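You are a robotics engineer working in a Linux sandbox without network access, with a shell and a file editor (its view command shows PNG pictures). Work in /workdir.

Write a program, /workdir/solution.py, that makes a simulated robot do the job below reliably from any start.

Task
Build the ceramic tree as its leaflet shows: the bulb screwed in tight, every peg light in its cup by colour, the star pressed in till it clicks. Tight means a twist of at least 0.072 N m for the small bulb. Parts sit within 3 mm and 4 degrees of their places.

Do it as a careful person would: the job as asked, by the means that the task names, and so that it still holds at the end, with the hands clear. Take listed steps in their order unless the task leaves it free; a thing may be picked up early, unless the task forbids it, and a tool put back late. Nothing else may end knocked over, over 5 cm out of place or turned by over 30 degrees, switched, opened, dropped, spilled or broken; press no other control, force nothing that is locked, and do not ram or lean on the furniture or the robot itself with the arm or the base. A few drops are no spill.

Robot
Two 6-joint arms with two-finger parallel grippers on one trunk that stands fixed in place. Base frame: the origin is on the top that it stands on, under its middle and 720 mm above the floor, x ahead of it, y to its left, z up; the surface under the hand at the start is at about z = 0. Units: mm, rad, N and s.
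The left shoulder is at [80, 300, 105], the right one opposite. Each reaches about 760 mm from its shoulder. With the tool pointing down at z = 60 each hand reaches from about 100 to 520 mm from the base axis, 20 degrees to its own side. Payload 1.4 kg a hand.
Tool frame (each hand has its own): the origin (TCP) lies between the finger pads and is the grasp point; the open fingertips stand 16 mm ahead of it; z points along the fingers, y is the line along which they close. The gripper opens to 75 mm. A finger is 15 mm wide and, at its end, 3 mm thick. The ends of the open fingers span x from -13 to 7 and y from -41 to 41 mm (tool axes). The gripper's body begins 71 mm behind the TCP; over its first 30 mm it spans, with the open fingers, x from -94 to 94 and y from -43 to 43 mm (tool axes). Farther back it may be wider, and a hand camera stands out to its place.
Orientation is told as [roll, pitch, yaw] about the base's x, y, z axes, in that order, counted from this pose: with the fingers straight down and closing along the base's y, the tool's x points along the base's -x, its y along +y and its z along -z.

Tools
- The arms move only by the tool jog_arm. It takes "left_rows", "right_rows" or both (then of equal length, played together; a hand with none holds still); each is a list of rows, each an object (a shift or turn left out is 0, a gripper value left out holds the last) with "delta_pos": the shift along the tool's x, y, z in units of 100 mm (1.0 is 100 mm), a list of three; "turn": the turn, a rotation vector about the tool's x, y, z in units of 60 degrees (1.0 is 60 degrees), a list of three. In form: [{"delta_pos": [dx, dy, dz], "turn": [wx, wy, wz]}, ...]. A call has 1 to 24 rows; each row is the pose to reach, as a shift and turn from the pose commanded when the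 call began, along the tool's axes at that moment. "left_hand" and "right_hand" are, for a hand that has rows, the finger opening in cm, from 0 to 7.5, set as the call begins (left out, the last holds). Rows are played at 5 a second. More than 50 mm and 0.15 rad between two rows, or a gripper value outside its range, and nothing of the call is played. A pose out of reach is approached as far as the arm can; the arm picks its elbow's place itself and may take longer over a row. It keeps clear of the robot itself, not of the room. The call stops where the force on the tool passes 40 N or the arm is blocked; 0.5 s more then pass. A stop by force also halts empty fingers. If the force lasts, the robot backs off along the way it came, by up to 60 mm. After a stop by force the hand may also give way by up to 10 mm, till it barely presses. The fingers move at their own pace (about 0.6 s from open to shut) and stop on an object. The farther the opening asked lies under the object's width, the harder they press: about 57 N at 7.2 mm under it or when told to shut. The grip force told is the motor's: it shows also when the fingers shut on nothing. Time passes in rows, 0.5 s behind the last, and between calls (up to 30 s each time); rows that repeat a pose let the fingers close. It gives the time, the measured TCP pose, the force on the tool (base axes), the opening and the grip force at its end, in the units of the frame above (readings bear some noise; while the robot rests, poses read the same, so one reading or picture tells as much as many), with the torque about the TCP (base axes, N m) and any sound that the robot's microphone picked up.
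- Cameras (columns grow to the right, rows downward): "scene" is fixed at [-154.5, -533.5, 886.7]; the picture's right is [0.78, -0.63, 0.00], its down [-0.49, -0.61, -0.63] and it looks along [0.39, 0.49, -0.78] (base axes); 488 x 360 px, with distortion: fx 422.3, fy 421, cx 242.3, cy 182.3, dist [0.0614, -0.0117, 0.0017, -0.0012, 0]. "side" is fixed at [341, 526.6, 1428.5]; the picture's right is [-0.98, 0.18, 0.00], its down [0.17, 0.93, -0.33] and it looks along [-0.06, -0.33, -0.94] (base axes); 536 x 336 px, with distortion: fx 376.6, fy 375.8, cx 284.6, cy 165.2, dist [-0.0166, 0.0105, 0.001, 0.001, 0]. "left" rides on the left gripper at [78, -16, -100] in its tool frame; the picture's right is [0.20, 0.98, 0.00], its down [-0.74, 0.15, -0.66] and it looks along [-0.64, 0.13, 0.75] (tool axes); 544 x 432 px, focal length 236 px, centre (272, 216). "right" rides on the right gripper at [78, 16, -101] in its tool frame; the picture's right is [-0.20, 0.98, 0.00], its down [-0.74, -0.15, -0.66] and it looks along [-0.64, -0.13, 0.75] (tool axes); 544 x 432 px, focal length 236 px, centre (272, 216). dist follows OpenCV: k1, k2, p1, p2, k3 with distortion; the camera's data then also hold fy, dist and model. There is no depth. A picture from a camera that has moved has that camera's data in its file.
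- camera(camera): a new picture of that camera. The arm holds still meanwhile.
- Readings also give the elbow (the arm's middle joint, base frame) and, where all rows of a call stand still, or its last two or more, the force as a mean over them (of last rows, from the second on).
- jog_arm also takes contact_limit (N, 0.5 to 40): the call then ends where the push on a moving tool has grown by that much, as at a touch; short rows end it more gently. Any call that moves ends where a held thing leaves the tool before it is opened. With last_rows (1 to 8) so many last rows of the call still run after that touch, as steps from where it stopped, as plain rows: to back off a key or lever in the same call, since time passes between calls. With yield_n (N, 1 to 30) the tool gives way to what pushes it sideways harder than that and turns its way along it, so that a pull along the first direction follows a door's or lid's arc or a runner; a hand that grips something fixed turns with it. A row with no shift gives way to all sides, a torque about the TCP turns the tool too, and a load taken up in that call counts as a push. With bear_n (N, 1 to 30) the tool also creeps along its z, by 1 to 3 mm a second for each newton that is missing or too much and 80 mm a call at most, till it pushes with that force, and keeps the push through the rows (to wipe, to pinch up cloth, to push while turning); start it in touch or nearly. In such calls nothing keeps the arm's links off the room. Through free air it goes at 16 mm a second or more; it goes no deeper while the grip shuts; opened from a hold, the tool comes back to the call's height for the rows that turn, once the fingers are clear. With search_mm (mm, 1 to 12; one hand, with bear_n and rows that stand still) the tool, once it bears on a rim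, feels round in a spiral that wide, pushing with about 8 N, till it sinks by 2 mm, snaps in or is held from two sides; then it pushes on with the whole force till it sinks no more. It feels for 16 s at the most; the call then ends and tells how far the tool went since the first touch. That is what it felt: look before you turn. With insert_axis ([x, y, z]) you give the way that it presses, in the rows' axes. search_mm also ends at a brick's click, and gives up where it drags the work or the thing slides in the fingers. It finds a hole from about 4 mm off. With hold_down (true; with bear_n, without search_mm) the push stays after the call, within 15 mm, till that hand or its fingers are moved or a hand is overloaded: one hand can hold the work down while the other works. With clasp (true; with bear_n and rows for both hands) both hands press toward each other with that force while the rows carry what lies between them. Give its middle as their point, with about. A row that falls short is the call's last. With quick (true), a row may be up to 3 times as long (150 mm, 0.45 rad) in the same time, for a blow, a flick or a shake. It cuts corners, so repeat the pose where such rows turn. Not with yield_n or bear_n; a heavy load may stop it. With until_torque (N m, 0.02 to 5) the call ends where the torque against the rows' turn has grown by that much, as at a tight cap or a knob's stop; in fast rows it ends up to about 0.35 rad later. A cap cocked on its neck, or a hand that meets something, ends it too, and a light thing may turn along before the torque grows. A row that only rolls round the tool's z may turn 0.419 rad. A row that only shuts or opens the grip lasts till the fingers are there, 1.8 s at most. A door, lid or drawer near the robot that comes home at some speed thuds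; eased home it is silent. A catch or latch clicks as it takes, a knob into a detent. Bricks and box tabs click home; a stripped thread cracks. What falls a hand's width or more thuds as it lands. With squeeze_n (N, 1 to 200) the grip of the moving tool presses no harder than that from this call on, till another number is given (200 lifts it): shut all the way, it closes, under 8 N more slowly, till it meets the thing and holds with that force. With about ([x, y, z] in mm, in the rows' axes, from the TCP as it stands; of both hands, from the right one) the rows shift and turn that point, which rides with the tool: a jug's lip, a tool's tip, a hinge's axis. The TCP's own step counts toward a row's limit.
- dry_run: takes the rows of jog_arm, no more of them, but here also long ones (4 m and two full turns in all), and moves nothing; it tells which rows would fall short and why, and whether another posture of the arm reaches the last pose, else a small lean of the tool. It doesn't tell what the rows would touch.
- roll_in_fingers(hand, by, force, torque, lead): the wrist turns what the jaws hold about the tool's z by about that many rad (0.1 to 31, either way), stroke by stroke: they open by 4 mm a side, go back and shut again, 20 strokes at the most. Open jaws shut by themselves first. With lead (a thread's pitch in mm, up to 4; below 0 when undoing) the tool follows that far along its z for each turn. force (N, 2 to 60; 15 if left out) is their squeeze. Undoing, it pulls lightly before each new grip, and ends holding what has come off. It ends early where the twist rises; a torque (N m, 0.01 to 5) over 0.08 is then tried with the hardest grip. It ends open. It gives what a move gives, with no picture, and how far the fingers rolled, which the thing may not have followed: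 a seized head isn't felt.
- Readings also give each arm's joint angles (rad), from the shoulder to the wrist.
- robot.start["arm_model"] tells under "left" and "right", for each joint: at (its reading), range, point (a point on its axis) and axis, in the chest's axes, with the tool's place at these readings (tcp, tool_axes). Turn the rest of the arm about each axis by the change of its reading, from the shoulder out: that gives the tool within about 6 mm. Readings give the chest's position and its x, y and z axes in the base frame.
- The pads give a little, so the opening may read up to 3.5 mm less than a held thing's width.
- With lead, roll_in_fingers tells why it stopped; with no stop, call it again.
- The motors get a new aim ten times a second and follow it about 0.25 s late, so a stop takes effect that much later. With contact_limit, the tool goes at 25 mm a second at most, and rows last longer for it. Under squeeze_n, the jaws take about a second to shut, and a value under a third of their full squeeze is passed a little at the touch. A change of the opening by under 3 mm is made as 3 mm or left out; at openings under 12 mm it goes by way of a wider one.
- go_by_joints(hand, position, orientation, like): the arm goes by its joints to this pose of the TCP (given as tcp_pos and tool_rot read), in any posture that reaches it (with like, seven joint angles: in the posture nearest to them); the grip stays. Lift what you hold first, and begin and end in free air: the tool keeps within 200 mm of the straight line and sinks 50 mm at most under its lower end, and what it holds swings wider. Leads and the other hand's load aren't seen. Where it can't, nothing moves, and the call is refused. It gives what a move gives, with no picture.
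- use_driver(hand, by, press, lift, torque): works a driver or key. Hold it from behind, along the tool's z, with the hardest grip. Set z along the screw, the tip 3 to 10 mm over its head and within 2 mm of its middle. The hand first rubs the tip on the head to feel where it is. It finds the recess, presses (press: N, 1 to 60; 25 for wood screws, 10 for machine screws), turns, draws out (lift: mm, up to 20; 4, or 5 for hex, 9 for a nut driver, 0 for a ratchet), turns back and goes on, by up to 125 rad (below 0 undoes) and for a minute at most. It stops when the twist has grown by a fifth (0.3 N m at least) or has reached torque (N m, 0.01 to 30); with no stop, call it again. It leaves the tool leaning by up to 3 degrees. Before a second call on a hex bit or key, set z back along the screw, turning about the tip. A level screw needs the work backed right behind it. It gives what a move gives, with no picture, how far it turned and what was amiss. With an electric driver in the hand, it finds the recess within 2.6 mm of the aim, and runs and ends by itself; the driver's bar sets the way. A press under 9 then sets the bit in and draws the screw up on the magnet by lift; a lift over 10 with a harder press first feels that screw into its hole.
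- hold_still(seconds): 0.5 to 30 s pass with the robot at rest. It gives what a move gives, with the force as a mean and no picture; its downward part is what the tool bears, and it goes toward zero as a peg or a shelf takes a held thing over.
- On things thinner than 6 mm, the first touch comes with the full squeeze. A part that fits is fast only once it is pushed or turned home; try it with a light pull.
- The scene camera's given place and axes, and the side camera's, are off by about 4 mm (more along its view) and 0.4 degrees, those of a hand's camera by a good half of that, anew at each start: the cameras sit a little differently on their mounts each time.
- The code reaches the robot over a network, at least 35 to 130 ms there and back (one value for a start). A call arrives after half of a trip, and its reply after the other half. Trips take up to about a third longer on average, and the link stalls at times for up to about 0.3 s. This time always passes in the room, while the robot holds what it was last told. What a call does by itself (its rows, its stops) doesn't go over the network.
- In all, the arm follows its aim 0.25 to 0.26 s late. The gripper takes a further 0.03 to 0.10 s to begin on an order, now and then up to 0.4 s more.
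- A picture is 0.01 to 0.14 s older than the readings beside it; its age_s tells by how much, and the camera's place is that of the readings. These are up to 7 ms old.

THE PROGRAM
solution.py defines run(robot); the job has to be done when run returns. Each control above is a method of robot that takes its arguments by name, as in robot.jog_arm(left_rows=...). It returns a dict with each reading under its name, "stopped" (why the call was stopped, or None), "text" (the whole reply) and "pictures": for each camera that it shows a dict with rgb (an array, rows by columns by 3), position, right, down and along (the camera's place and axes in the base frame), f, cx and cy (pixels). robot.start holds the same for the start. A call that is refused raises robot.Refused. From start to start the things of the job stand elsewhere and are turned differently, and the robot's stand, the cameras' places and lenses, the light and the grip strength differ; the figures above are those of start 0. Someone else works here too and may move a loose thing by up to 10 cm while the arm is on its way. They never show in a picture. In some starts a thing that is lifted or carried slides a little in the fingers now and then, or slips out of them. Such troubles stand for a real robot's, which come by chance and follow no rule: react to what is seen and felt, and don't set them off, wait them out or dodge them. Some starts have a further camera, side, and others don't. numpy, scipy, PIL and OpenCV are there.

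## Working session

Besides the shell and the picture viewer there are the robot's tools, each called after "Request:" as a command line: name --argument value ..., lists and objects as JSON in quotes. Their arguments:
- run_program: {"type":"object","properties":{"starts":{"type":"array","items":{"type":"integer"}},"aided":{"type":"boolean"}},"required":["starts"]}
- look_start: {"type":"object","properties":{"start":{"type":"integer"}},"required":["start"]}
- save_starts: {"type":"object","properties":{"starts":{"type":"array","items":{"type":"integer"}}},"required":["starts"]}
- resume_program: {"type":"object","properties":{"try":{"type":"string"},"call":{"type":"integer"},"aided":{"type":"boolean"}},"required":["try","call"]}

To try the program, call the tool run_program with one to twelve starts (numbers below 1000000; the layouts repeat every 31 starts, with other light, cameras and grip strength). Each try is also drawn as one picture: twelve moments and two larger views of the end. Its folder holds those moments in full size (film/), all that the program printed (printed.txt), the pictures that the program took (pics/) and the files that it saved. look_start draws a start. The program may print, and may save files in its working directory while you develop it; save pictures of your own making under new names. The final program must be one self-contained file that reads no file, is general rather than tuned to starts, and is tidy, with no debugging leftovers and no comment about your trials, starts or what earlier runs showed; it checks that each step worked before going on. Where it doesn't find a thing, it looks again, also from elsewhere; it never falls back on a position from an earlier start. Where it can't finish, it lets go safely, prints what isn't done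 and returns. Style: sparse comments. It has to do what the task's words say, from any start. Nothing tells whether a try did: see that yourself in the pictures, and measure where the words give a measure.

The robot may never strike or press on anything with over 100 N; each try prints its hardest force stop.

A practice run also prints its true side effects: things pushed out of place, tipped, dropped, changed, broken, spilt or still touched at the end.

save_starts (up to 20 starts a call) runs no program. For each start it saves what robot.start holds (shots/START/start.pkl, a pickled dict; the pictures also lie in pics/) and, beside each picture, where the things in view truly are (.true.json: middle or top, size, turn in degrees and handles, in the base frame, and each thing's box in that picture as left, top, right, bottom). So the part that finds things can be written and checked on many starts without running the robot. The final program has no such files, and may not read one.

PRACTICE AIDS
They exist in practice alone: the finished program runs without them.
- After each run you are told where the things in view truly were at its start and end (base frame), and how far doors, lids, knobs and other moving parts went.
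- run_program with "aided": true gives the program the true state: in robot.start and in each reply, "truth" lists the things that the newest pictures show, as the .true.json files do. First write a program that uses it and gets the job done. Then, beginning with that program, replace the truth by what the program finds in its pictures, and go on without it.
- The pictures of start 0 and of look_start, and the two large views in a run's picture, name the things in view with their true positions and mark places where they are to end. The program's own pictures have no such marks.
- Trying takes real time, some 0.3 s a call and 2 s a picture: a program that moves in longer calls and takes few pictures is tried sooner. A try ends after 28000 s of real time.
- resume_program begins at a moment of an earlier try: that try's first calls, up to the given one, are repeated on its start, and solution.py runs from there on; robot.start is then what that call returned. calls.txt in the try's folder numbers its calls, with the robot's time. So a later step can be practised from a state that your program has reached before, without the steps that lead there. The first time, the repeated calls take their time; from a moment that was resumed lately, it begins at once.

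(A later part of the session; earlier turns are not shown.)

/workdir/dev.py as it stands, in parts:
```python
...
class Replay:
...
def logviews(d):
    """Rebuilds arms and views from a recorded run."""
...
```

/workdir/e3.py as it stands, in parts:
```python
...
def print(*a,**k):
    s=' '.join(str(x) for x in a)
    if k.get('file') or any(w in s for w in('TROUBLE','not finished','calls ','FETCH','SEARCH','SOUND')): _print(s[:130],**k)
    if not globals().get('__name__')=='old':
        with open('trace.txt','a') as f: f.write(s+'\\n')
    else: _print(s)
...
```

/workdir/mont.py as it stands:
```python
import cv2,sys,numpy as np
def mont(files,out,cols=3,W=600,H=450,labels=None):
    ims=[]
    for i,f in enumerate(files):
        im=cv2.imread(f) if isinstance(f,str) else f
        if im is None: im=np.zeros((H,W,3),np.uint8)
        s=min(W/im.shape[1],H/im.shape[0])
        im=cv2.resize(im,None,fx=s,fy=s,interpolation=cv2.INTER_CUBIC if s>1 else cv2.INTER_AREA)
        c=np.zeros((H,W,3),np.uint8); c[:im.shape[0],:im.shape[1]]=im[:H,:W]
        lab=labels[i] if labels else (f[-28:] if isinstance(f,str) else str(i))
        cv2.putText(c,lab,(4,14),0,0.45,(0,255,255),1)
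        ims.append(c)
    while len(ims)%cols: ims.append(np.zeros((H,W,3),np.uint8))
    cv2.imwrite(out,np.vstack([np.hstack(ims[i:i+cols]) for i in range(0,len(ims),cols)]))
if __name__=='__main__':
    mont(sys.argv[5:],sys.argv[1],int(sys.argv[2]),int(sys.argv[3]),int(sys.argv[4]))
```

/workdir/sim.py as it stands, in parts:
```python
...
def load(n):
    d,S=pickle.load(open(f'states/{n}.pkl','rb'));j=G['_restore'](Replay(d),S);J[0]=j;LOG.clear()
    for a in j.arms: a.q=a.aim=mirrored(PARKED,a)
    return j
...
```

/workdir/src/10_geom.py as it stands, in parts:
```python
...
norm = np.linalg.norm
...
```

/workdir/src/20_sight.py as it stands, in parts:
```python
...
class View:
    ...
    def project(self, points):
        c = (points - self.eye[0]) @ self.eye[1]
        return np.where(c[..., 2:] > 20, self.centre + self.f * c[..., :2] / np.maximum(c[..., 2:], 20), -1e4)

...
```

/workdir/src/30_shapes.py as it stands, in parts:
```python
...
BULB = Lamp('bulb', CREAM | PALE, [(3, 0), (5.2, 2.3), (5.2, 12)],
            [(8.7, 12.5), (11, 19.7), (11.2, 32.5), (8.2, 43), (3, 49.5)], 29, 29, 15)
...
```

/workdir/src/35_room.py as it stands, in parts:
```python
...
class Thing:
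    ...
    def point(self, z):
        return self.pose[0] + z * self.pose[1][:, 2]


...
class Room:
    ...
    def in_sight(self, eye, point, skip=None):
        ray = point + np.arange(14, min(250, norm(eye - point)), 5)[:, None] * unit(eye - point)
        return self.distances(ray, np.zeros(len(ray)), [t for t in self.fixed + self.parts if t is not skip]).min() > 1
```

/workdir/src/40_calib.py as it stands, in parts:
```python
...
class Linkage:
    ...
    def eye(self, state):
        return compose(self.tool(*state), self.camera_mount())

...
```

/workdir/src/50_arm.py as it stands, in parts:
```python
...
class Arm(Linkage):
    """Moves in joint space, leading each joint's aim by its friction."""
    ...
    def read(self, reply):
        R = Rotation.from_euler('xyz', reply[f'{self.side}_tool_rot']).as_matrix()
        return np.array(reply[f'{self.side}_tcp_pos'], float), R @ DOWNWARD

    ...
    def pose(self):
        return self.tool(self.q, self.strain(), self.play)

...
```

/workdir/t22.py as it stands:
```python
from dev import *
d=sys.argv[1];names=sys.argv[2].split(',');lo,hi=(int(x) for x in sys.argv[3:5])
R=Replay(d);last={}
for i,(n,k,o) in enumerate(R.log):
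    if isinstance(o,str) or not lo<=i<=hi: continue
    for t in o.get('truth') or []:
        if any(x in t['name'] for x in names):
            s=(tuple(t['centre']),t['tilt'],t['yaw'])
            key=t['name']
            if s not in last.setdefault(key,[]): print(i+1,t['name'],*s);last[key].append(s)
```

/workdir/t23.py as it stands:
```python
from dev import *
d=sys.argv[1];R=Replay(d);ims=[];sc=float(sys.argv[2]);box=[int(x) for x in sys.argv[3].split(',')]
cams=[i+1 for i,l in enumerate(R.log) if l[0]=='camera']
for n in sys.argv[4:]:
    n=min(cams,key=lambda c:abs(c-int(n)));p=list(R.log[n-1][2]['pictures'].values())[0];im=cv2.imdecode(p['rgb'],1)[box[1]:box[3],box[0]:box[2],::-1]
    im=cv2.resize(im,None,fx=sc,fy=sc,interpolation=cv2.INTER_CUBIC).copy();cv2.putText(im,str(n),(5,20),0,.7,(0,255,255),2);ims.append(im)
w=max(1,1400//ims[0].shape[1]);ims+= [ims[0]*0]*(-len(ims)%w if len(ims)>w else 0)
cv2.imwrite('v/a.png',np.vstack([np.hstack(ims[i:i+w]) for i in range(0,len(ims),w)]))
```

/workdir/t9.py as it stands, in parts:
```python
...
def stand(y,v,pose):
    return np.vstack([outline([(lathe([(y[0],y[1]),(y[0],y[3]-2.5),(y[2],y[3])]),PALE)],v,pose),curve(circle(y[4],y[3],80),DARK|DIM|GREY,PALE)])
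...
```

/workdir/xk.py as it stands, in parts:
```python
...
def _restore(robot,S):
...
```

View /workdir/v/b.png

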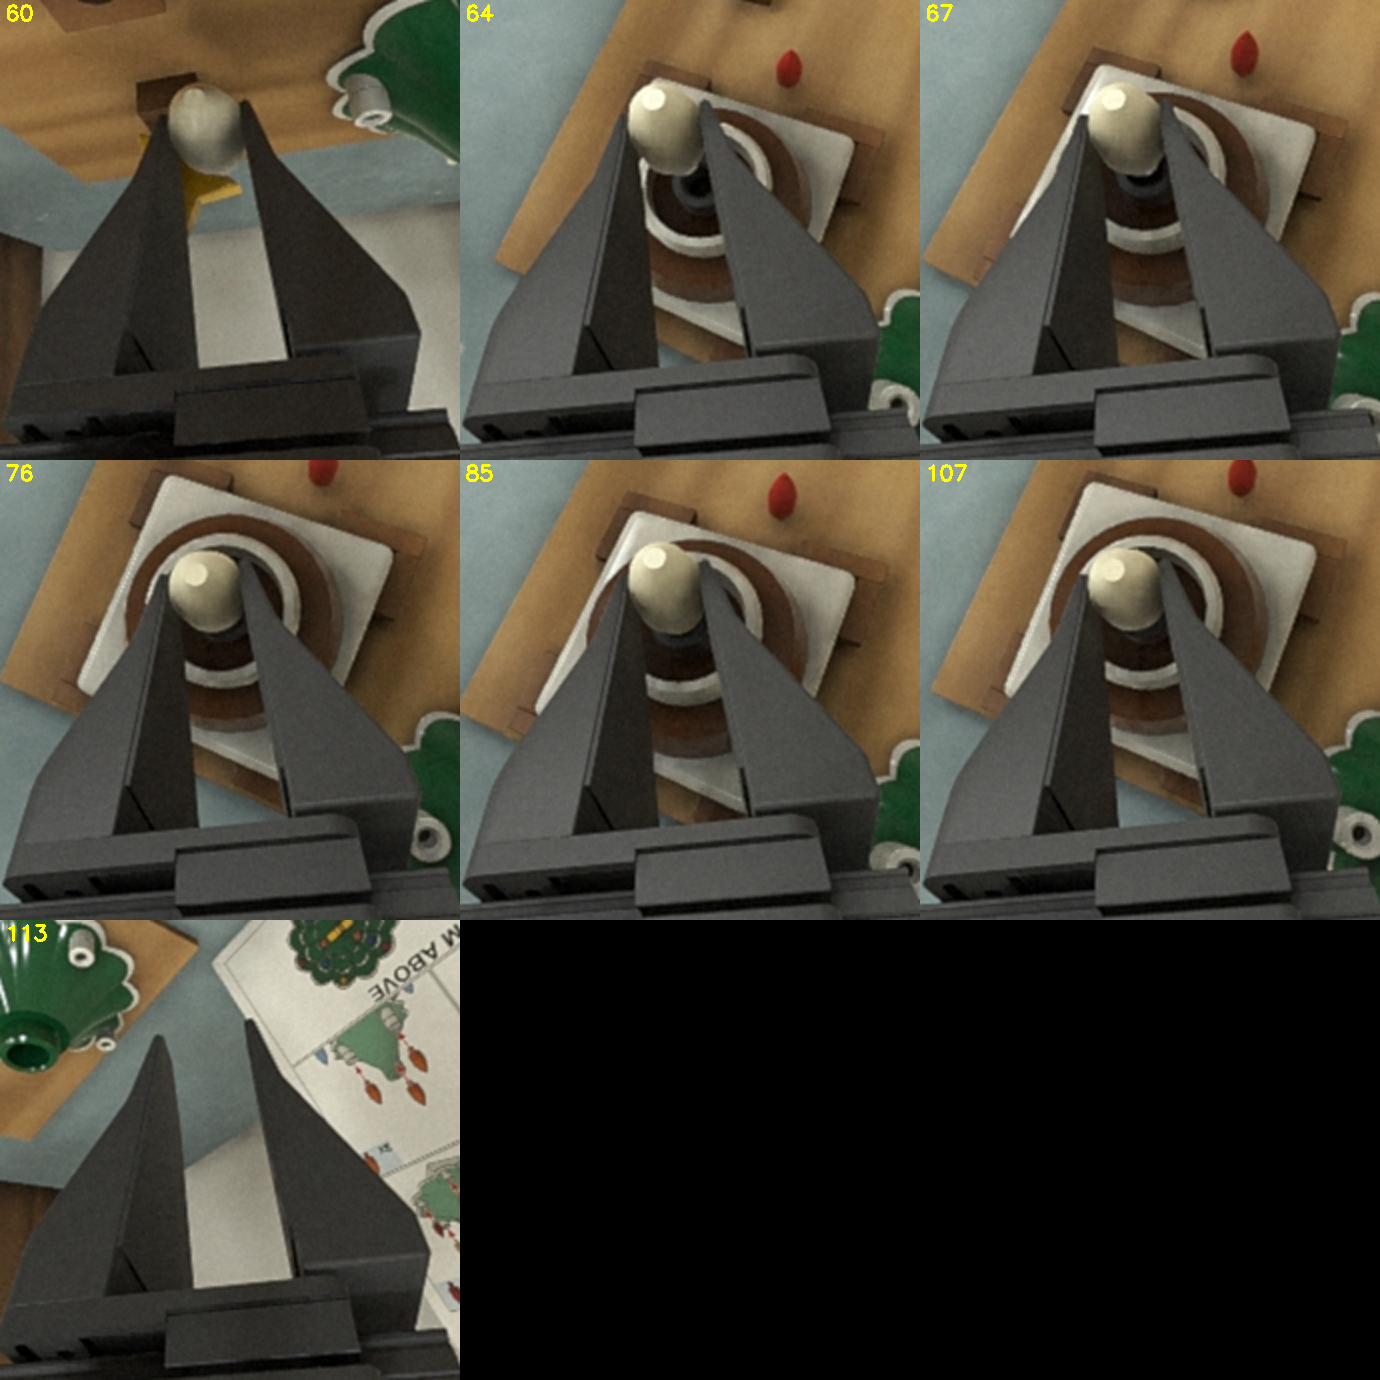

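View /workdir/v/a.png

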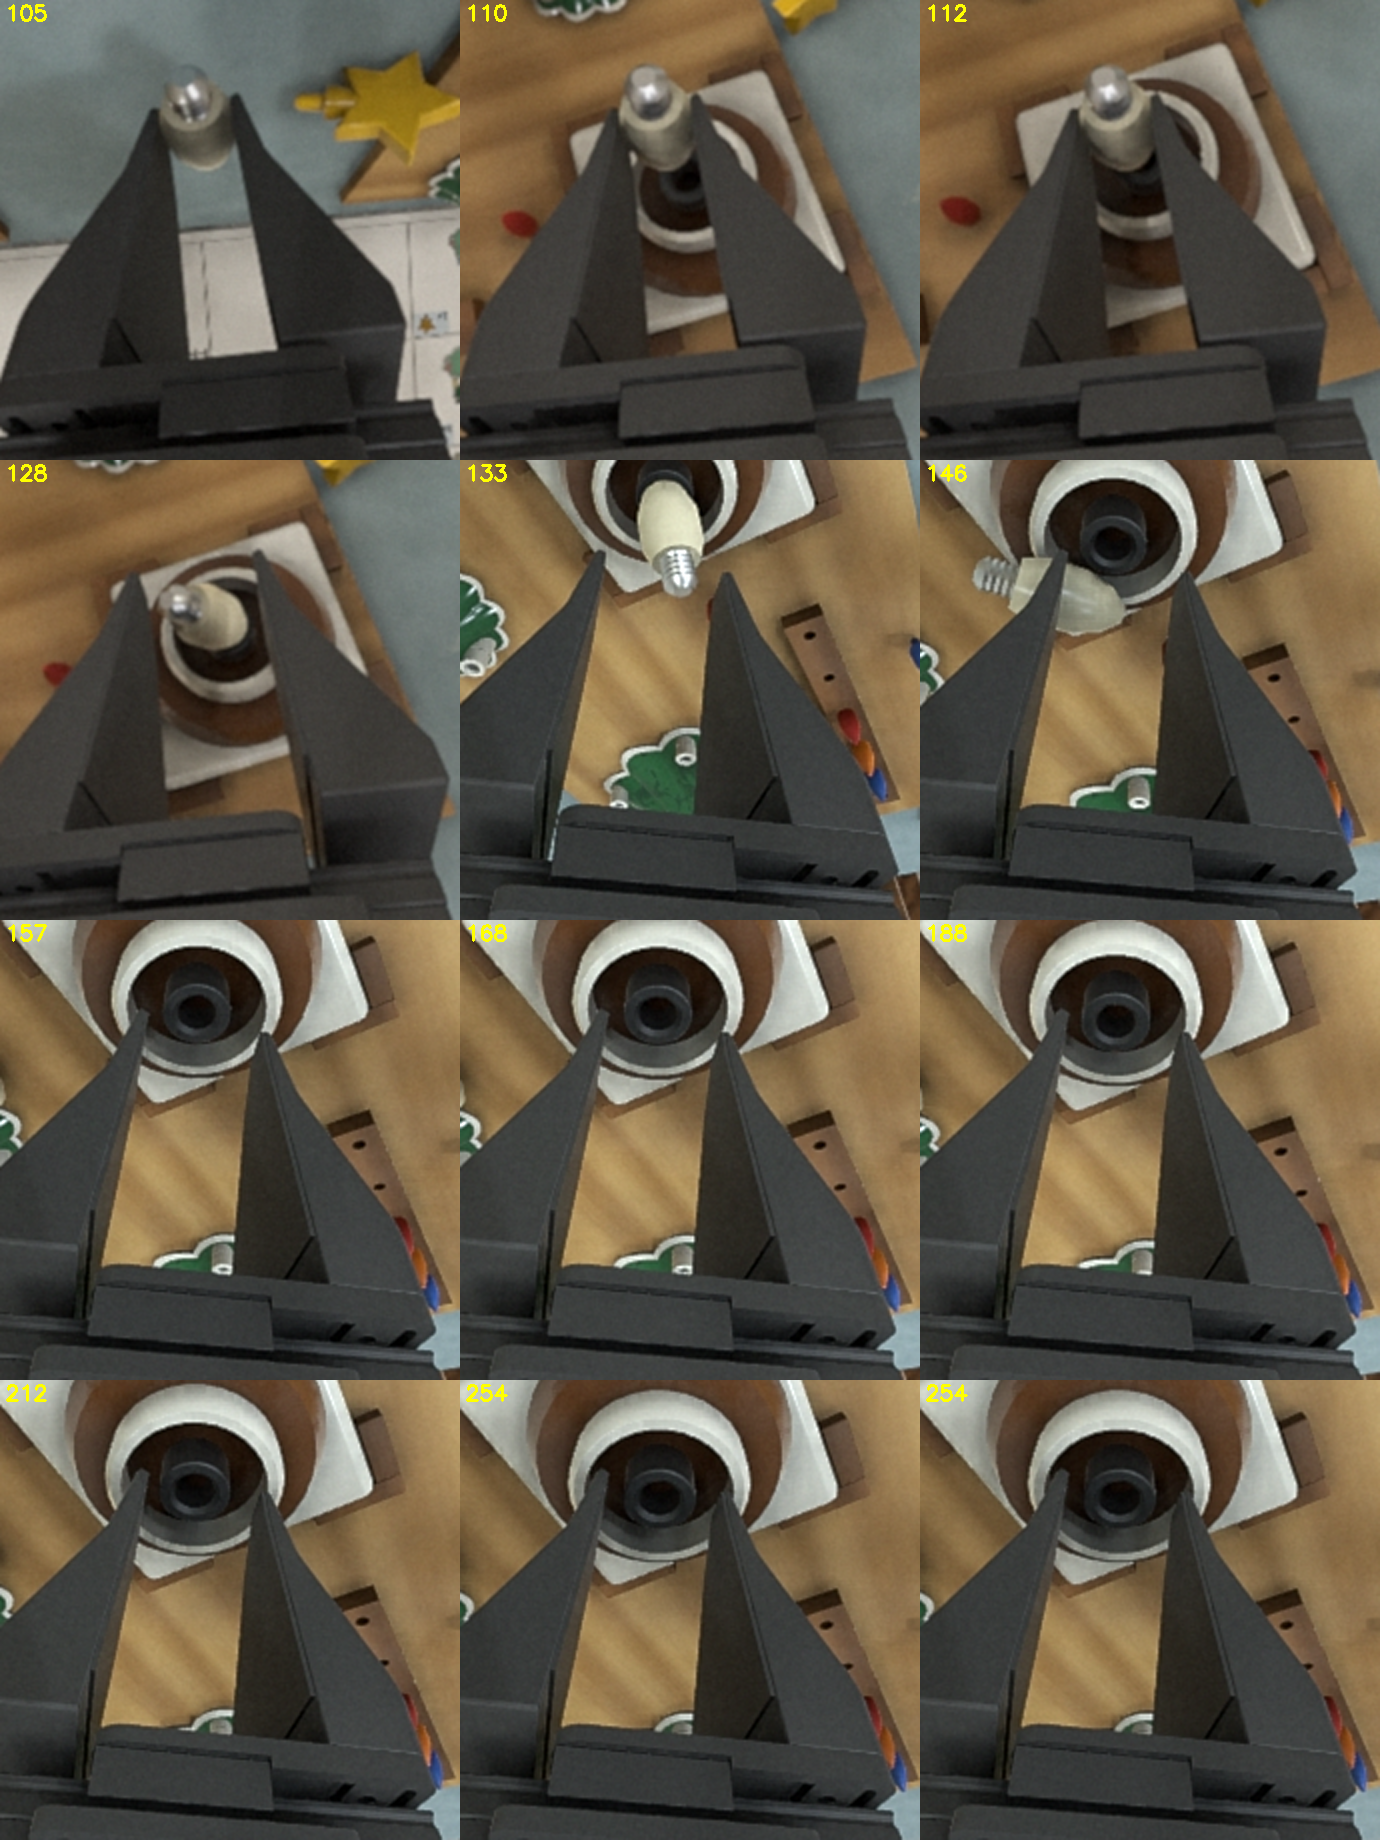

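```bash
cd /workdir && for n in 9 11 36 48 49 47; do echo "== $n"; grep -n -B3 -m6 TROUBLE runs/018_start$n/trace.txt | cut -c1-150 | grep -v '^--' | awk '!s[substr($0,index($0,"-")+1)]++' | head -28; done
```

```text
== 9
15-   host [-0.1 -0.4 -0.8|0.0 -0.1 0.0] [179 274] 0.4
16-   #100 held [-10.2 -0.7 4.4|0.3 71.7 -0.3] [26 73]
17-   host [-0.2 -0.4 -0.9|-0.5 0.4 0.0] [ 90 246] 0.4
18:#100 TROUBLE the bulb has turned in the fingers
114-   host [-0.0 -0.0 0.3|-0.1 -0.0 -0.7] [166 354] -90.7
115-   #455 check [-0.4 -0.7 0.3|0.1 0.1 0.2] 0.9127105666156202
116-#455 TAKE right yell(202,-237,7 T89) az 90 tilt 60.0
117:#462 TROUBLE the right arm stopped: out of reach
118-#463 TAKE right yell(202,-237,7 T90) az 90 tilt 60.0
119:#469 TROUBLE the right arm stopped: out of reach
120-#470 TAKE right yell(201,-237,7 T90) az 90 tilt 60.0
121:#477 TROUBLE the right arm stopped: out of reach
243-   #887 check [0.0 0.0 0.0|0.0 0.0 0.0] None
244-#887 SEARCH orange peg light
245-#894 FETCH oral(21,-668,6 T90)
246:#898 TROUBLE the orange peg light has moved
247-#899 SEARCH orange peg light
248-#907 FETCH oral(21,-668,6 T90)
249:#911 TROUBLE the orange peg light has moved
== 11
61-   #268 check [0.6 0.2 -0.9|0.8 -0.1 0.3] 0.8357487922705314
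62-#268 FETCH redl(166,321,6 T90)
63-#284 TAKE left redl(448,277,15 T89) az 270 tilt -60.0
64:#288 TROUBLE the red peg light has moved
65-#288 TAKE left redl(445,283,15 T90) az 270 tilt -90.0
66:#292 TROUBLE the red peg light has moved
145-   #527 held [-1.2 -0.6 0.7|-1.0 -1.2 0.2] [ 99 286]
146-   #534 above [-0.1 -0.9 -2.0|-0.8 -0.1 -0.5]
147-   #552 down [0.4 0.2 -0.6|0.8 -0.9 -0.3] [-1.9, -4.7, -3.5]
148:#553 TROUBLE the right arm cannot reach there
229-   #800 down [0.2 -0.3 0.6|0.2 -0.7 0.4] [0.9, -2.0, 0.9]
230-   SOUND 801 thud
231-   host [0.0 -0.3 0.0|0.0 -0.0 0.0] [108 239] -90.8
232:#803 TROUBLE the orange peg light does not sit right [0.0 0.0 0.0|0.0 0.0 0.0] 0.0
241-   #826 above [-0.1 -0.3 -0.3|-0.4 -0.8 -0.0]
242-   #836 down [-0.3 -0.1 0.5|0.1 -0.6 0.0] [-0.4, -1.0, 0.2]
243-   host [0.2 0.1 0.1|0.1 -0.0 0.1] [106 239] -90.7
244:#839 TROUBLE the orange peg light does not sit right [0.0 0.0 0.0|0.0 0.0 0.0] 0.0
253-   #862 above [-0.1 -0.0 -0.8|0.3 -0.6 -1.0]
254-   #873 down [-0.2 -0.3 0.6|0.8 -0.7 -0.9] [-2.0, -1.1, 0.2]
255-   host [0.1 0.3 -0.4|-0.0 -0.0 0.0] [ 91 250] -91.0
256:#876 TROUBLE the orange peg light does not sit right [0.0 0.0 0.0|0.0 0.0 0.0] 0.0
== 36
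77-   host [0.4 0.2 -0.3|0.1 -0.2 0.1] [ 77 263] -91.0
78-   #312 check [0.3 -0.5 -1.6|0.4 2.4 -0.3] 0.8678304239401496
79-#312 TAKE left redl(257,504,6 T90) az 270 tilt -67.5
80:#316 TROUBLE the left arm stopped: stopped in row 8 (left hand): the arm was blocked (forearm on something outside); the commanded pose is now the 
81-#316 TAKE left redl(257,504,6 T90) az 270 tilt -67.5
82:#319 TROUBLE the left arm stopped: stopped in row 5 (left hand): the arm was blocked; the commanded pose is now the measured one
83-#319 TAKE left redl(257,504,6 T90) az 270 tilt -67.5
84:#322 TROUBLE the left arm stopped: stopped in row 5 (left hand): the arm was blocked; the commanded pose is now the measured one
85-#322 TAKE left redl(257,504,6 T90) az 270 tilt -60.0
86:#325 TROUBLE the left arm stopped: stopped in row 5 (left hand): the arm was blocked (forearm on something outside); the commanded pose is now the 
87-#325 TAKE left redl(257,504,6 T90) az 270 tilt -60.0
88:#328 TROUBLE the left arm stopped: stopped in row 5 (left hand): the arm was blocked (forearm on something outside); the commanded pose is now the 
89-#328 TAKE left redl(257,504,6 T90) az 270 tilt -67.5
90:#331 TROUBLE the left arm stopped: stopped in row 6 (left hand): the arm was blocked (forearm on something outside); the commanded pose is now the 
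== 48
60-   host [-0.1 0.0 -0.2|-0.0 0.0 0.3] [127 244] -90.5
61-   #278 check [-0.8 0.2 1.8|-0.7 -0.5 -0.1] 0.9080962800875274
62-#278 TAKE left redl(127,258,6 T90) az 80 tilt 90.0
63:#282 TROUBLE the left arm stopped: out of reach
64-#282 TAKE left redl(127,258,6 T90) az 80 tilt 90.0
65:#285 TROUBLE the left arm stopped: out of reach
66-#285 TAKE left redl(127,258,6 T90) az 80 tilt 90.0
67:#288 TROUBLE the left arm stopped: out of reach
68-#288 TAKE left redl(127,258,6 T90) az 80 tilt 90.0
69:#291 TROUBLE the left arm stopped: out of reach
70-#291 TAKE left redl(127,258,6 T90) az 80 tilt 90.0
71:#294 TROUBLE the left arm stopped: out of reach
72-#294 TAKE left redl(127,258,6 T90) az 80 tilt 90.0
73:#297 TROUBLE the left arm stopped: out of reach
== 49
1-survey 52 18 lart(440,440,43 T0) medt(422,-197,41 T0) smat(461,88,43 T0) stas(423,-348,42 S) bulb(385,-333,21 T93) redl(276,346,29 S) redl(299,476,2
2-#52 FETCH bulb(385,-333,21 T93)
3:#65 TROUBLE the right arm stopped: stopped in row 2 (right hand): the held thing left the tool; the commanded pose is now the measured one
7-   #78 above [0.1 -0.4 -0.6|0.2 -0.0 0.1]
8-   #80 down [-0.3 0.2 -0.0|1.2 -0.5 -0.2] [-0.1, -2.3, -0.1]
9-#83 TAKE right bulb(202,-44,11 T91) az 280 tilt -67.5
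10:#86 TROUBLE the bulb has moved
11-#86 TAKE right bulb(201,-42,11 T89) az 90 tilt 60.0
12:#90 TROUBLE the bulb has moved
142-   #554 held [0.0 -0.0 -0.0|-0.0 -0.0 -0.0] [165 305]
143-   #561 above [1.1 1.3 1.4|0.2 -0.6 0.0]
144-   #579 down [-0.5 -0.3 -0.4|1.1 -1.0 -0.4] [-3.8, -5.2, -5.1]
145:#580 TROUBLE the right arm cannot reach there
261-   #914 held [-0.0 0.2 -0.0|-0.8 -0.4 -0.9] [ 74 134]
262-   host [-0.7 -0.1 0.1|-0.0 0.0 0.0] [69 93] -4.5
263-   #915 above [0.1 0.1 -0.0|0.3 0.4 -0.6]
264:#922 TROUBLE the star did not go in
268-   #927 held [-0.1 -0.1 0.0|0.0 -0.3 0.3] [ 64 135]
269-   host [-0.7 -0.2 -0.0|-0.1 -0.0 0.1] [60 95] -4.5
270-   #929 above [-0.1 -0.3 0.2|0.7 -0.1 0.2]
271:#937 TROUBLE the star did not go in
== 47
101-   host [-0.5 0.3 0.3|-0.0 -0.0 -0.0] [211 399] -90.5
102-   #374 above [0.2 0.3 -0.9|-0.3 0.5 -0.0]
103-   #385 down [0.2 -0.2 -0.8|0.3 0.6 -0.1] [-0.1, 0.4, 0.0]
104:#386 TROUBLE the right arm cannot reach there
190-   host [-0.0 0.3 -0.1|0.0 0.0 -0.7] [ 88 220] -60.4
191-   #663 check [-0.2 -0.5 2.2|0.3 -1.3 -0.3] 0.9232142857142858
192-#663 FETCH blul(122,241,6 T90)
193:#668 TROUBLE the left arm stopped: out of reach
194-#669 FETCH blul(122,241,6 T90)
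195:#672 TROUBLE the left arm stopped: out of reach
```

```bash
cd /workdir && grep -l dry_run runs/*/calls.txt | head; grep -h "held \[" runs/018_*/trace.txt runs/016_*/trace.txt | python3 -c "
import sys,re,numpy as np
A=np.array([[float(x) for x in re.findall(r'-?\d+\.\d',l.split('held')[1])[:6]] for l in sys.stdin])
print(len(A),np.percentile(abs(A),[50,90,97],axis=0).round(1))
"; for d in runs/018_* runs/016_*; do grep "held \[" $d/trace.txt | python3 -c "
import sys,re
for l in sys.stdin:
    v=[float(x) for x in re.findall(r'-?\d+\.\d',l.split('held')[1])[:6]]
    if max(abs(x) for x in v[:3])>2.2 or abs(v[4])>5: print('$d'[5:],l.strip())
"; done
```

```text
runs/003_start0/calls.txt
314 [[0.1 0.1 0.2 0.1 0.4 0.1]
 [0.7 0.4 0.6 0.5 1.5 0.4]
 [1.5 0.8 1.1 0.9 3.9 0.8]]
018_start11 #945 held [-0.2 0.3 -0.6|-0.1 11.1 -0.1] [26 41]
018_start26 #67 held [6.1 -0.3 0.3|-0.4 12.4 -0.4] [33 69]
018_start26 #76 held [-4.9 0.4 -1.3|-0.0 -12.0 -0.1] [29 52]
018_start26 #85 held [8.0 -1.0 0.2|-0.1 3.2 -0.5] [30 71]
018_start26 #107 held [8.0 -0.2 -5.1|0.0 -27.2 -0.2] [38 96]
018_start31 #110 held [1.2 0.2 3.6|-0.2 0.7 -0.2] [37 60]
018_start47 #906 held [6.5 0.7 4.7|0.4 0.7 1.1] [ 71 131]
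018_start9 #100 held [-10.2 -0.7 4.4|0.3 71.7 -0.3] [26 73]
018_start9 #104 held [-12.6 0.3 1.1|0.4 -28.7 0.7] [32 80]
018_start9 #108 held [-0.6 -0.5 -1.3|0.6 -5.5 1.5] [41 86]grep: runs/016_*/trace.txt: No such file or directory
grep: runs/016_start11/trace.txt: No such file or directory
grep: runs/016_start26/trace.txt: No such file or directory
grep: runs/016_start3/trace.txt: No such file or directory
grep: runs/016_start9/trace.txt: No such file or directory
```

```bash
cd /workdir && head -30 runs/018_start9/trace.txt | cut -c1-120 | tail -28; python3 t22.py runs/018_start9 bulb 80 125; grep -A14 "TAKE.* stas" runs/018_start47/trace.txt | cut -c1-120;  python3 t22.py runs/018_start47 star 890 930; python3 t23.py runs/018_start9 1.5 170,130,400,360 92 96 100 104 108 120; cp v/a.png v/b.png;  python3 t23.py runs/018_start47 1.5 170,130,400,360 900 906 910; python3 -c "
import cv2,numpy as np
a,b=cv2.imread('v/a.png'),cv2.imread('v/b.png');w=max(a.shape[1],b.shape[1])
cv2.imwrite('v/a.png',np.vstack([np.pad(x,((0,0),(0,w-x.shape[1]),(0,0))) for x in(b,a)]))"
```

```text
   #62 held [0.2 0.2 -0.1|0.0 -0.9 -0.8] [ 63 100]
   width 20.6
#62 PUT right [171. -80.  11.] relay
   #66 held [-0.1 -0.0 0.3|-0.0 2.0 0.3] [62 98]
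   #69 held [0.3 0.1 -0.4|-0.0 -0.5 -0.4] [64 93]
   #75 above [0.2 -0.1 -0.1|0.1 0.6 0.3]
   #78 down [-0.8 -0.4 -0.9|0.3 0.2 -0.2] [-0.8, 0.6, 1.0]
#81 TAKE right bulb(197,-80,12 T90) az 280 tilt -67.5
   #93 held [-1.1 0.1 0.4|0.3 0.5 -0.4] [ 59 109]
   width 21.0
#93 PUT right [291.  91.  51.] built
   #97 held [0.2 -0.2 -0.5|-0.9 -0.9 2.1] [ 30 124]
   host [-0.1 -0.4 -0.8|0.0 -0.1 0.0] [179 274] 0.4
   #100 held [-10.2 -0.7 4.4|0.3 71.7 -0.3] [26 73]
   host [-0.2 -0.4 -0.9|-0.5 0.4 0.0] [ 90 246] 0.4
#100 TROUBLE the bulb has turned in the fingers
#101 PUT right [291.  91.  51.] built
   #104 held [-12.6 0.3 1.1|0.4 -28.7 0.7] [32 80]
   #108 held [-0.6 -0.5 -1.3|0.6 -5.5 1.5] [41 86]
   #115 above [-0.8 0.6 0.5|-0.9 0.6 0.1]
   #118 down [-0.9 -0.5 -2.3|-0.9 0.3 -0.2] [-1.5, -0.6, 1.1]
#121 TAKE right bulb(347,-79,14 T90) az 290 tilt -75.0
   #132 held [-1.5 0.4 1.0|0.3 4.3 -1.6] [ 61 102]
   width 20.6
#132 PUT right [291.  91.  51.] built
   #134 held [0.3 -0.1 0.2|0.0 -1.1 -0.2] [ 55 105]
   #137 held [-0.3 0.1 0.2|0.1 0.8 -0.9] [46 96]
   #140 above [-0.1 -0.2 -0.6|0.5 -0.3 -0.2]
#893 TAKE right stas(390,-394,42 S) az 180 tilt -45.0
   #906 held [6.5 0.7 4.7|0.4 0.7 1.1] [ 71 131]
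   width 11.4
#906 PUT right [243.  92. 190.] built
   #911 held [0.5 -0.4 0.1|0.4 0.4 -0.5] [ 62 127]
   host [0.2 -0.3 -0.1|-0.1 0.0 -0.0] [ 77 185] -88.5
   #914 held [-0.2 -0.1 0.1|0.6 -0.3 -0.1] [ 60 126]
   host [0.4 -0.2 0.3|0.0 -0.1 -0.1] [ 74 206] -88.6
   #917 held [-0.1 -0.0 -0.0|0.2 -0.1 0.1] [ 55 120]
   host [-0.6 0.2 0.0|0.1 -0.1 0.2] [ 76 202] -88.4
   #917 above [-0.1 0.0 0.3|0.6 0.5 0.7]
   bear 6 [243.2  87.4 244.6] [2.9, 1.9, 8.0]
   bear 9 [243.7  87.7 244.4] [-1.0, -1.0, 7.7]
   bear 12 [243.6  87.5 244.2] [-0.4, 0.3, 11.4]
   SOUND 929 snap
891 yellow star (383.0, -401.0, 43.0) 0 -89.0
904 yellow star (383.0, -401.0, 43.0) 1 -88.0
905 yellow star (380.0, -401.0, 63.0) 0 -88.0
907 yellow star (402.0, -236.0, 158.0) 13 -39.0
908 yellow star (366.0, -143.0, 237.0) 13 -1.0
909 yellow star (308.0, -3.0, 242.0) 8 53.0
910 yellow star (241.0, 86.0, 250.0) 1 91.0
912 yellow star (242.0, 91.0, 234.0) 1 91.0
913 yellow star (243.0, 89.0, 234.0) 1 91.0
915 yellow star (240.0, 87.0, 237.0) 1 91.0
916 yellow star (243.0, 87.0, 237.0) 1 91.0
918 yellow star (243.0, 87.0, 230.0) 1 91.0
921 yellow star (243.0, 88.0, 230.0) 1 91.0
924 yellow star (243.0, 88.0, 222.0) 1 91.0
927 yellow star (243.0, 88.0, 221.0) 1 91.0
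930 yellow star (244.0, 89.0, 221.0) 1 91.0
931 yellow star (243.0, 88.0, 221.0) 0 91.0
```

View /workdir/v/a.png

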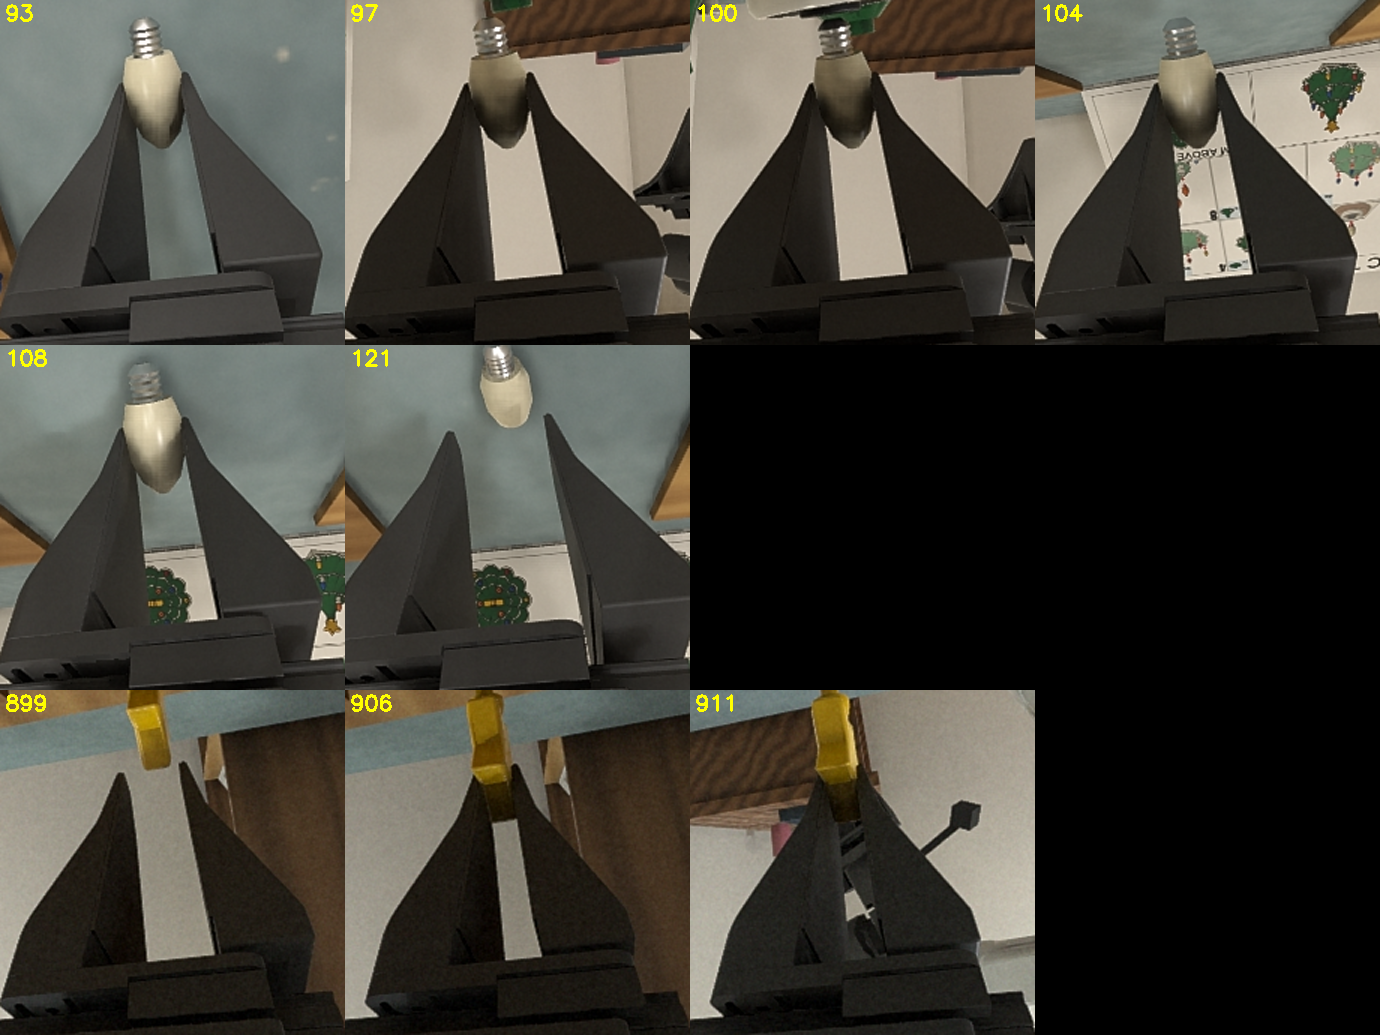

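```bash
cd /workdir && cat > t30.py <<'E'
from dev import *
# chroma maps of bulb pictures
items=[('018_start26',[60,64,76]),('018_start31',[105,128,133,146]),('018_start9',[93,97,104,121]),('018_start47',None),('018_start48',None),('018_start11',None),('018_start36',None),('018_start49',None)]
rows=[]
for d,calls in items:
    R=Replay('runs/'+d);arms={h:Arm(R,h) for h in('left','right')}
    if calls is None:
        T=open(f'runs/{d}/trace.txt').read().split('\n');i=[k for k,l in enumerate(T) if 'screw' in l][0]
        calls=[int(l.split('#')[1].split()[0]) for l in T[:i+1] if ' held ' in l or 'screw' in l][-2:]
    for c in calls:
        h,p=list(R.log[c-1][2]['pictures'].items())[0];rgb=cv2.imdecode(p['rgb'],1).astype('f4')
        r,g,b=np.moveaxis(np.log(cv2.GaussianBlur(rgb,(0,0),.7)+4)-np.log(arms[h].grey+4),-1,0)
        yellow=g-b;green=g-(r+b)/2
        box=np.s_[120:240,210:330]
        cm=lambda x,a,b:cv2.applyColorMap(np.clip((x[box]-a)/(b-a)*255,0,255).astype('u1'),cv2.COLORMAP_JET)
        rows.append(cv2.resize(np.vstack([rgb[box][...,::-1].astype('u1'),cm(yellow,0,.4),cm(green,-.05,.15)]),None,fx=1.3,fy=1.3))
rows+=[rows[0]*0]*(-len(rows)%11)
cv2.imwrite('v/a.png',np.vstack([np.hstack(rows[i:i+11]) for i in range(0,len(rows),11)]))
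E
python3 t30.py
```

```text
(no output)
```

View /workdir/v/a.png

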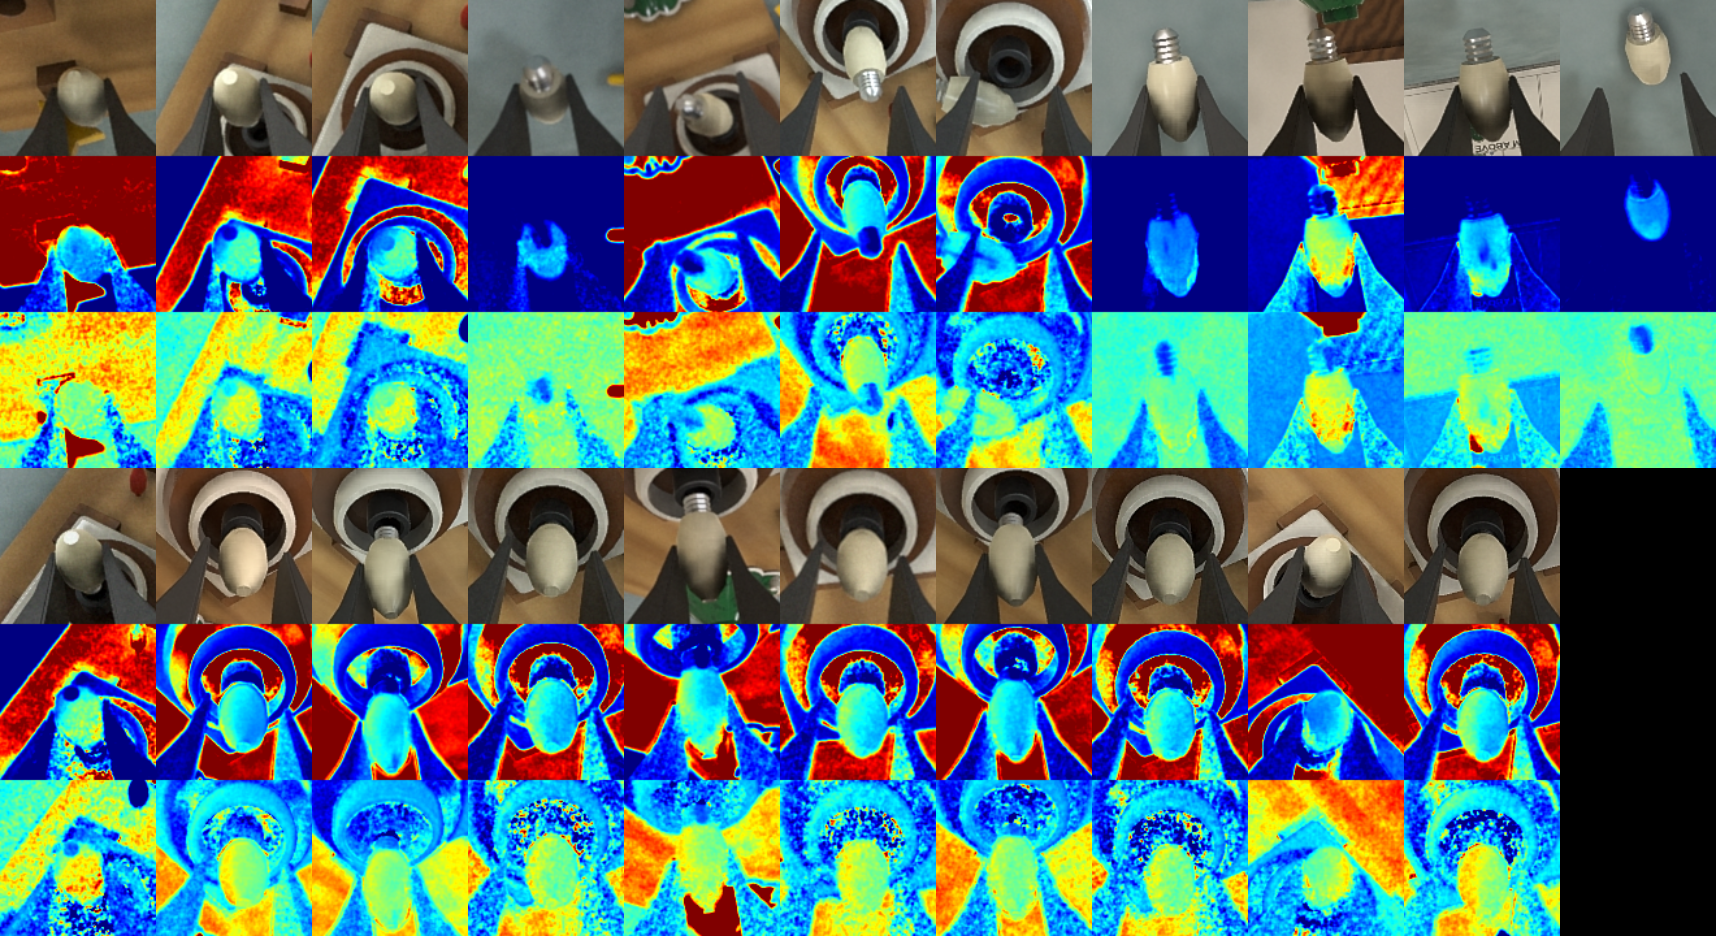

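```bash
cd /workdir && cat t26.py; cat > t31.py <<'E'
from dev import *
G=globals();exec(open('xk.py').read().split('CK={}')[0],G)
out={}
for f in sorted(glob.glob('states/*.pkl')):
    d,S=pickle.load(open(f,'rb'));j=_restore(Replay(d),S);arms,V=logviews(d)
    for a,b in zip(arms,j.arms): a.errors=b.errors
    room=j.room;bulb=[p for p in room.parts if p.shape is BULB][0]
    P={'bulb':[],'white':[],'wood':[],'leaf':[]}
    for v in V[:22]:
        v.eye=v.arm.eye(v.state)
        L=np.log(cv2.GaussianBlur(v.rgb,(0,0),.7)+4)-np.log(v.arm.grey+4)
        def add(k,pts,skip):
            for p in pts:
                u=v.project(p)
                if (abs(u-v.centre)<v.centre-2).all() and v.labels[int(u[1]+.5),int(u[0]+.5)] and norm(p-v.eye[0])<480 and room.in_sight(v.eye[0],p,skip): P[k].append(L[int(u[1]+.5),int(u[0]+.5)])
        add('bulb',[bulb.point(z)+o for z in(22,28,34) for o in np.vstack([np.eye(3),-np.eye(3)])*3],bulb)
        add('white',[room.stand.pose[0]+[x,y,9] for x in(-48,48) for y in(-48,48)],None)
        add('wood',[b.pose[0]+b.pose[1]@[x,y,10] for b in room.boards for x in(-135,0,135) for y in(-130,130)],None)
    out[f]={k:np.array(v) for k,v in P.items()}
    s=f[7:-4].ljust(3)
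    for k in('bulb','white','wood'):
        r,g,b=out[f][k].T if len(out[f][k]) else np.zeros((3,1))
        s+=f" {k} n{len(r)} y{np.percentile(g-b,[10,50,90]).round(2)} g{np.percentile(g-(r+b)/2,[10,50,90]).round(3)}"+(f" l{np.percentile((r+g+b)/3,[10,90]).round(1)}" if k=='bulb' else '')
    print(s,flush=True)
pickle.dump(out,open('chroma.pkl','wb'))
E
python3 t31.py
```

```text
from dev import *
import os,copy
def truth_of(d):
    T={}
    for n,k,o in Replay(d).log[:52]:
        for t in (o.get('truth') or []) if not isinstance(o,str) else []:
            if t['name'] in NAMES: T[t['name'],tuple(t['centre'])]=t
    return list(T.values())
import dev
for d in sys.argv[1:]:
    t0=time.time();j=Job(Replay(d));n=int(d.split('start')[1])
    arms,V,C=calibrated(d);C.fix_boards();j.arms=arms;j.calibration=C;j.room=Room(arms,C.boards);j.find_missing(V[:22])
    dev.truths=lambda n:truth_of(d);compare(j.room,n)
    for o in truth_of(d):
        if o['tilt']>30:
            p=min(j.room.parts,key=lambda p:norm(p.point(p.shape.height/2)-o['centre']));a=p.pose[1][:,2]
            print('   ',describe(p),round(np.degrees(wrap(np.arctan2(a[1],a[0])-rad(o['yaw'])))),end='')
    print()
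    exec(open('xk.py').read().split('CK={}')[0]);os.makedirs('states',exist_ok=True);pickle.dump((d,_state(j)),open(f'states/{n}.pkl','wb'))
11  bulb n95 y[0.11 0.13 0.16] g[0.042 0.052 0.056] l[0.9 1.2] white n28 y[0.02 0.04 0.06] g[0.009 0.015 0.021] wood n56 y[0.35 0.4  0.44] g[0.056 0.082 0.102]
26  bulb n108 y[0.1  0.12 0.14] g[0.041 0.049 0.055] l[1.2 1.4] white n30 y[0.   0.04 0.07] g[0.009 0.014 0.019] wood n56 y[0.34 0.39 0.43] g[0.049 0.079 0.103]
3   bulb n108 y[0.08 0.1  0.12] g[0.039 0.046 0.058] l[1.1 1.3] white n31 y[0.02 0.04 0.06] g[0.011 0.017 0.025] wood n54 y[0.36 0.4  0.43] g[0.061 0.08  0.109]
31  bulb n107 y[0.11 0.13 0.16] g[0.045 0.052 0.058] l[1.  1.3] white n32 y[0.03 0.04 0.07] g[0.008 0.013 0.021] wood n48 y[0.35 0.39 0.43] g[0.048 0.074 0.088]
32  bulb n122 y[0.12 0.13 0.17] g[0.043 0.05  0.058] l[0.8 1.2] white n34 y[0.02 0.04 0.08] g[0.01  0.016 0.024] wood n60 y[0.35 0.4  0.43] g[0.055 0.077 0.101]
33  bulb n108 y[0.12 0.14 0.17] g[0.043 0.05  0.062] l[0.9 1.1] white n34 y[0.01 0.04 0.07] g[0.01 0.02 0.03] wood n60 y[0.36 0.4  0.43] g[0.063 0.077 0.101]
36  bulb n126 y[0.11 0.13 0.16] g[0.039 0.046 0.053] l[0.9 1.3] white n34 y[0.02 0.04 0.07] g[0.008 0.012 0.021] wood n58 y[0.36 0.4  0.44] g[0.055 0.08  0.1  ]
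37  bulb n108 y[0.09 0.11 0.13] g[0.041 0.048 0.068] l[1.2 1.4] white n32 y[0.01 0.04 0.08] g[0.005 0.014 0.027] wood n64 y[0.35 0.39 0.43] g[0.055 0.076 0.1  ]
39  bulb n108 y[0.1  0.12 0.15] g[0.041 0.046 0.053] l[1.  1.3] white n34 y[0.01 0.04 0.09] g[0.007 0.015 0.026] wood n59 y[0.36 0.4  0.44] g[0.054 0.076 0.099]
41  bulb n106 y[0.09 0.11 0.13] g[0.044 0.048 0.053] l[1.2 1.4] white n30 y[0.02 0.03 0.07] g[0.008 0.013 0.023] wood n65 y[0.35 0.4  0.43] g[0.058 0.079 0.101]
43  bulb n126 y[0.08 0.11 0.12] g[0.032 0.043 0.05 ] l[1.2 1.4] white n33 y[0.01 0.03 0.07] g[0.009 0.017 0.027] wood n54 y[0.36 0.4  0.44] g[0.059 0.08  0.101]
46  bulb n126 y[0.09 0.11 0.13] g[0.035 0.044 0.049] l[1.  1.3] white n33 y[0.02 0.04 0.07] g[0.009 0.017 0.024] wood n49 y[0.36 0.41 0.44] g[0.055 0.076 0.095]
47  bulb n107 y[0.1  0.12 0.14] g[0.032 0.044 0.055] l[1.  1.3] white n33 y[0.02 0.05 0.09] g[0.01  0.02  0.032] wood n56 y[0.35 0.4  0.43] g[0.059 0.083 0.107]
48  bulb n133 y[0.11 0.15 0.22] g[0.04  0.056 0.068] l[0.7 1.1] white n29 y[0.02 0.04 0.08] g[0.005 0.013 0.025] wood n61 y[0.33 0.39 0.43] g[0.049 0.073 0.101]
49  bulb n90 y[0.09 0.12 0.15] g[0.039 0.054 0.061] l[1.2 1.4] white n32 y[0.02 0.04 0.07] g[0.01  0.018 0.03 ] wood n60 y[0.35 0.4  0.43] g[0.054 0.082 0.099]
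9   bulb n90 y[0.1  0.12 0.14] g[0.044 0.049 0.053] l[1.2 1.4] white n31 y[0.02 0.04 0.06] g[0.007 0.016 0.023] wood n59 y[0.35 0.4  0.42] g[0.055 0.074 0.094]
```

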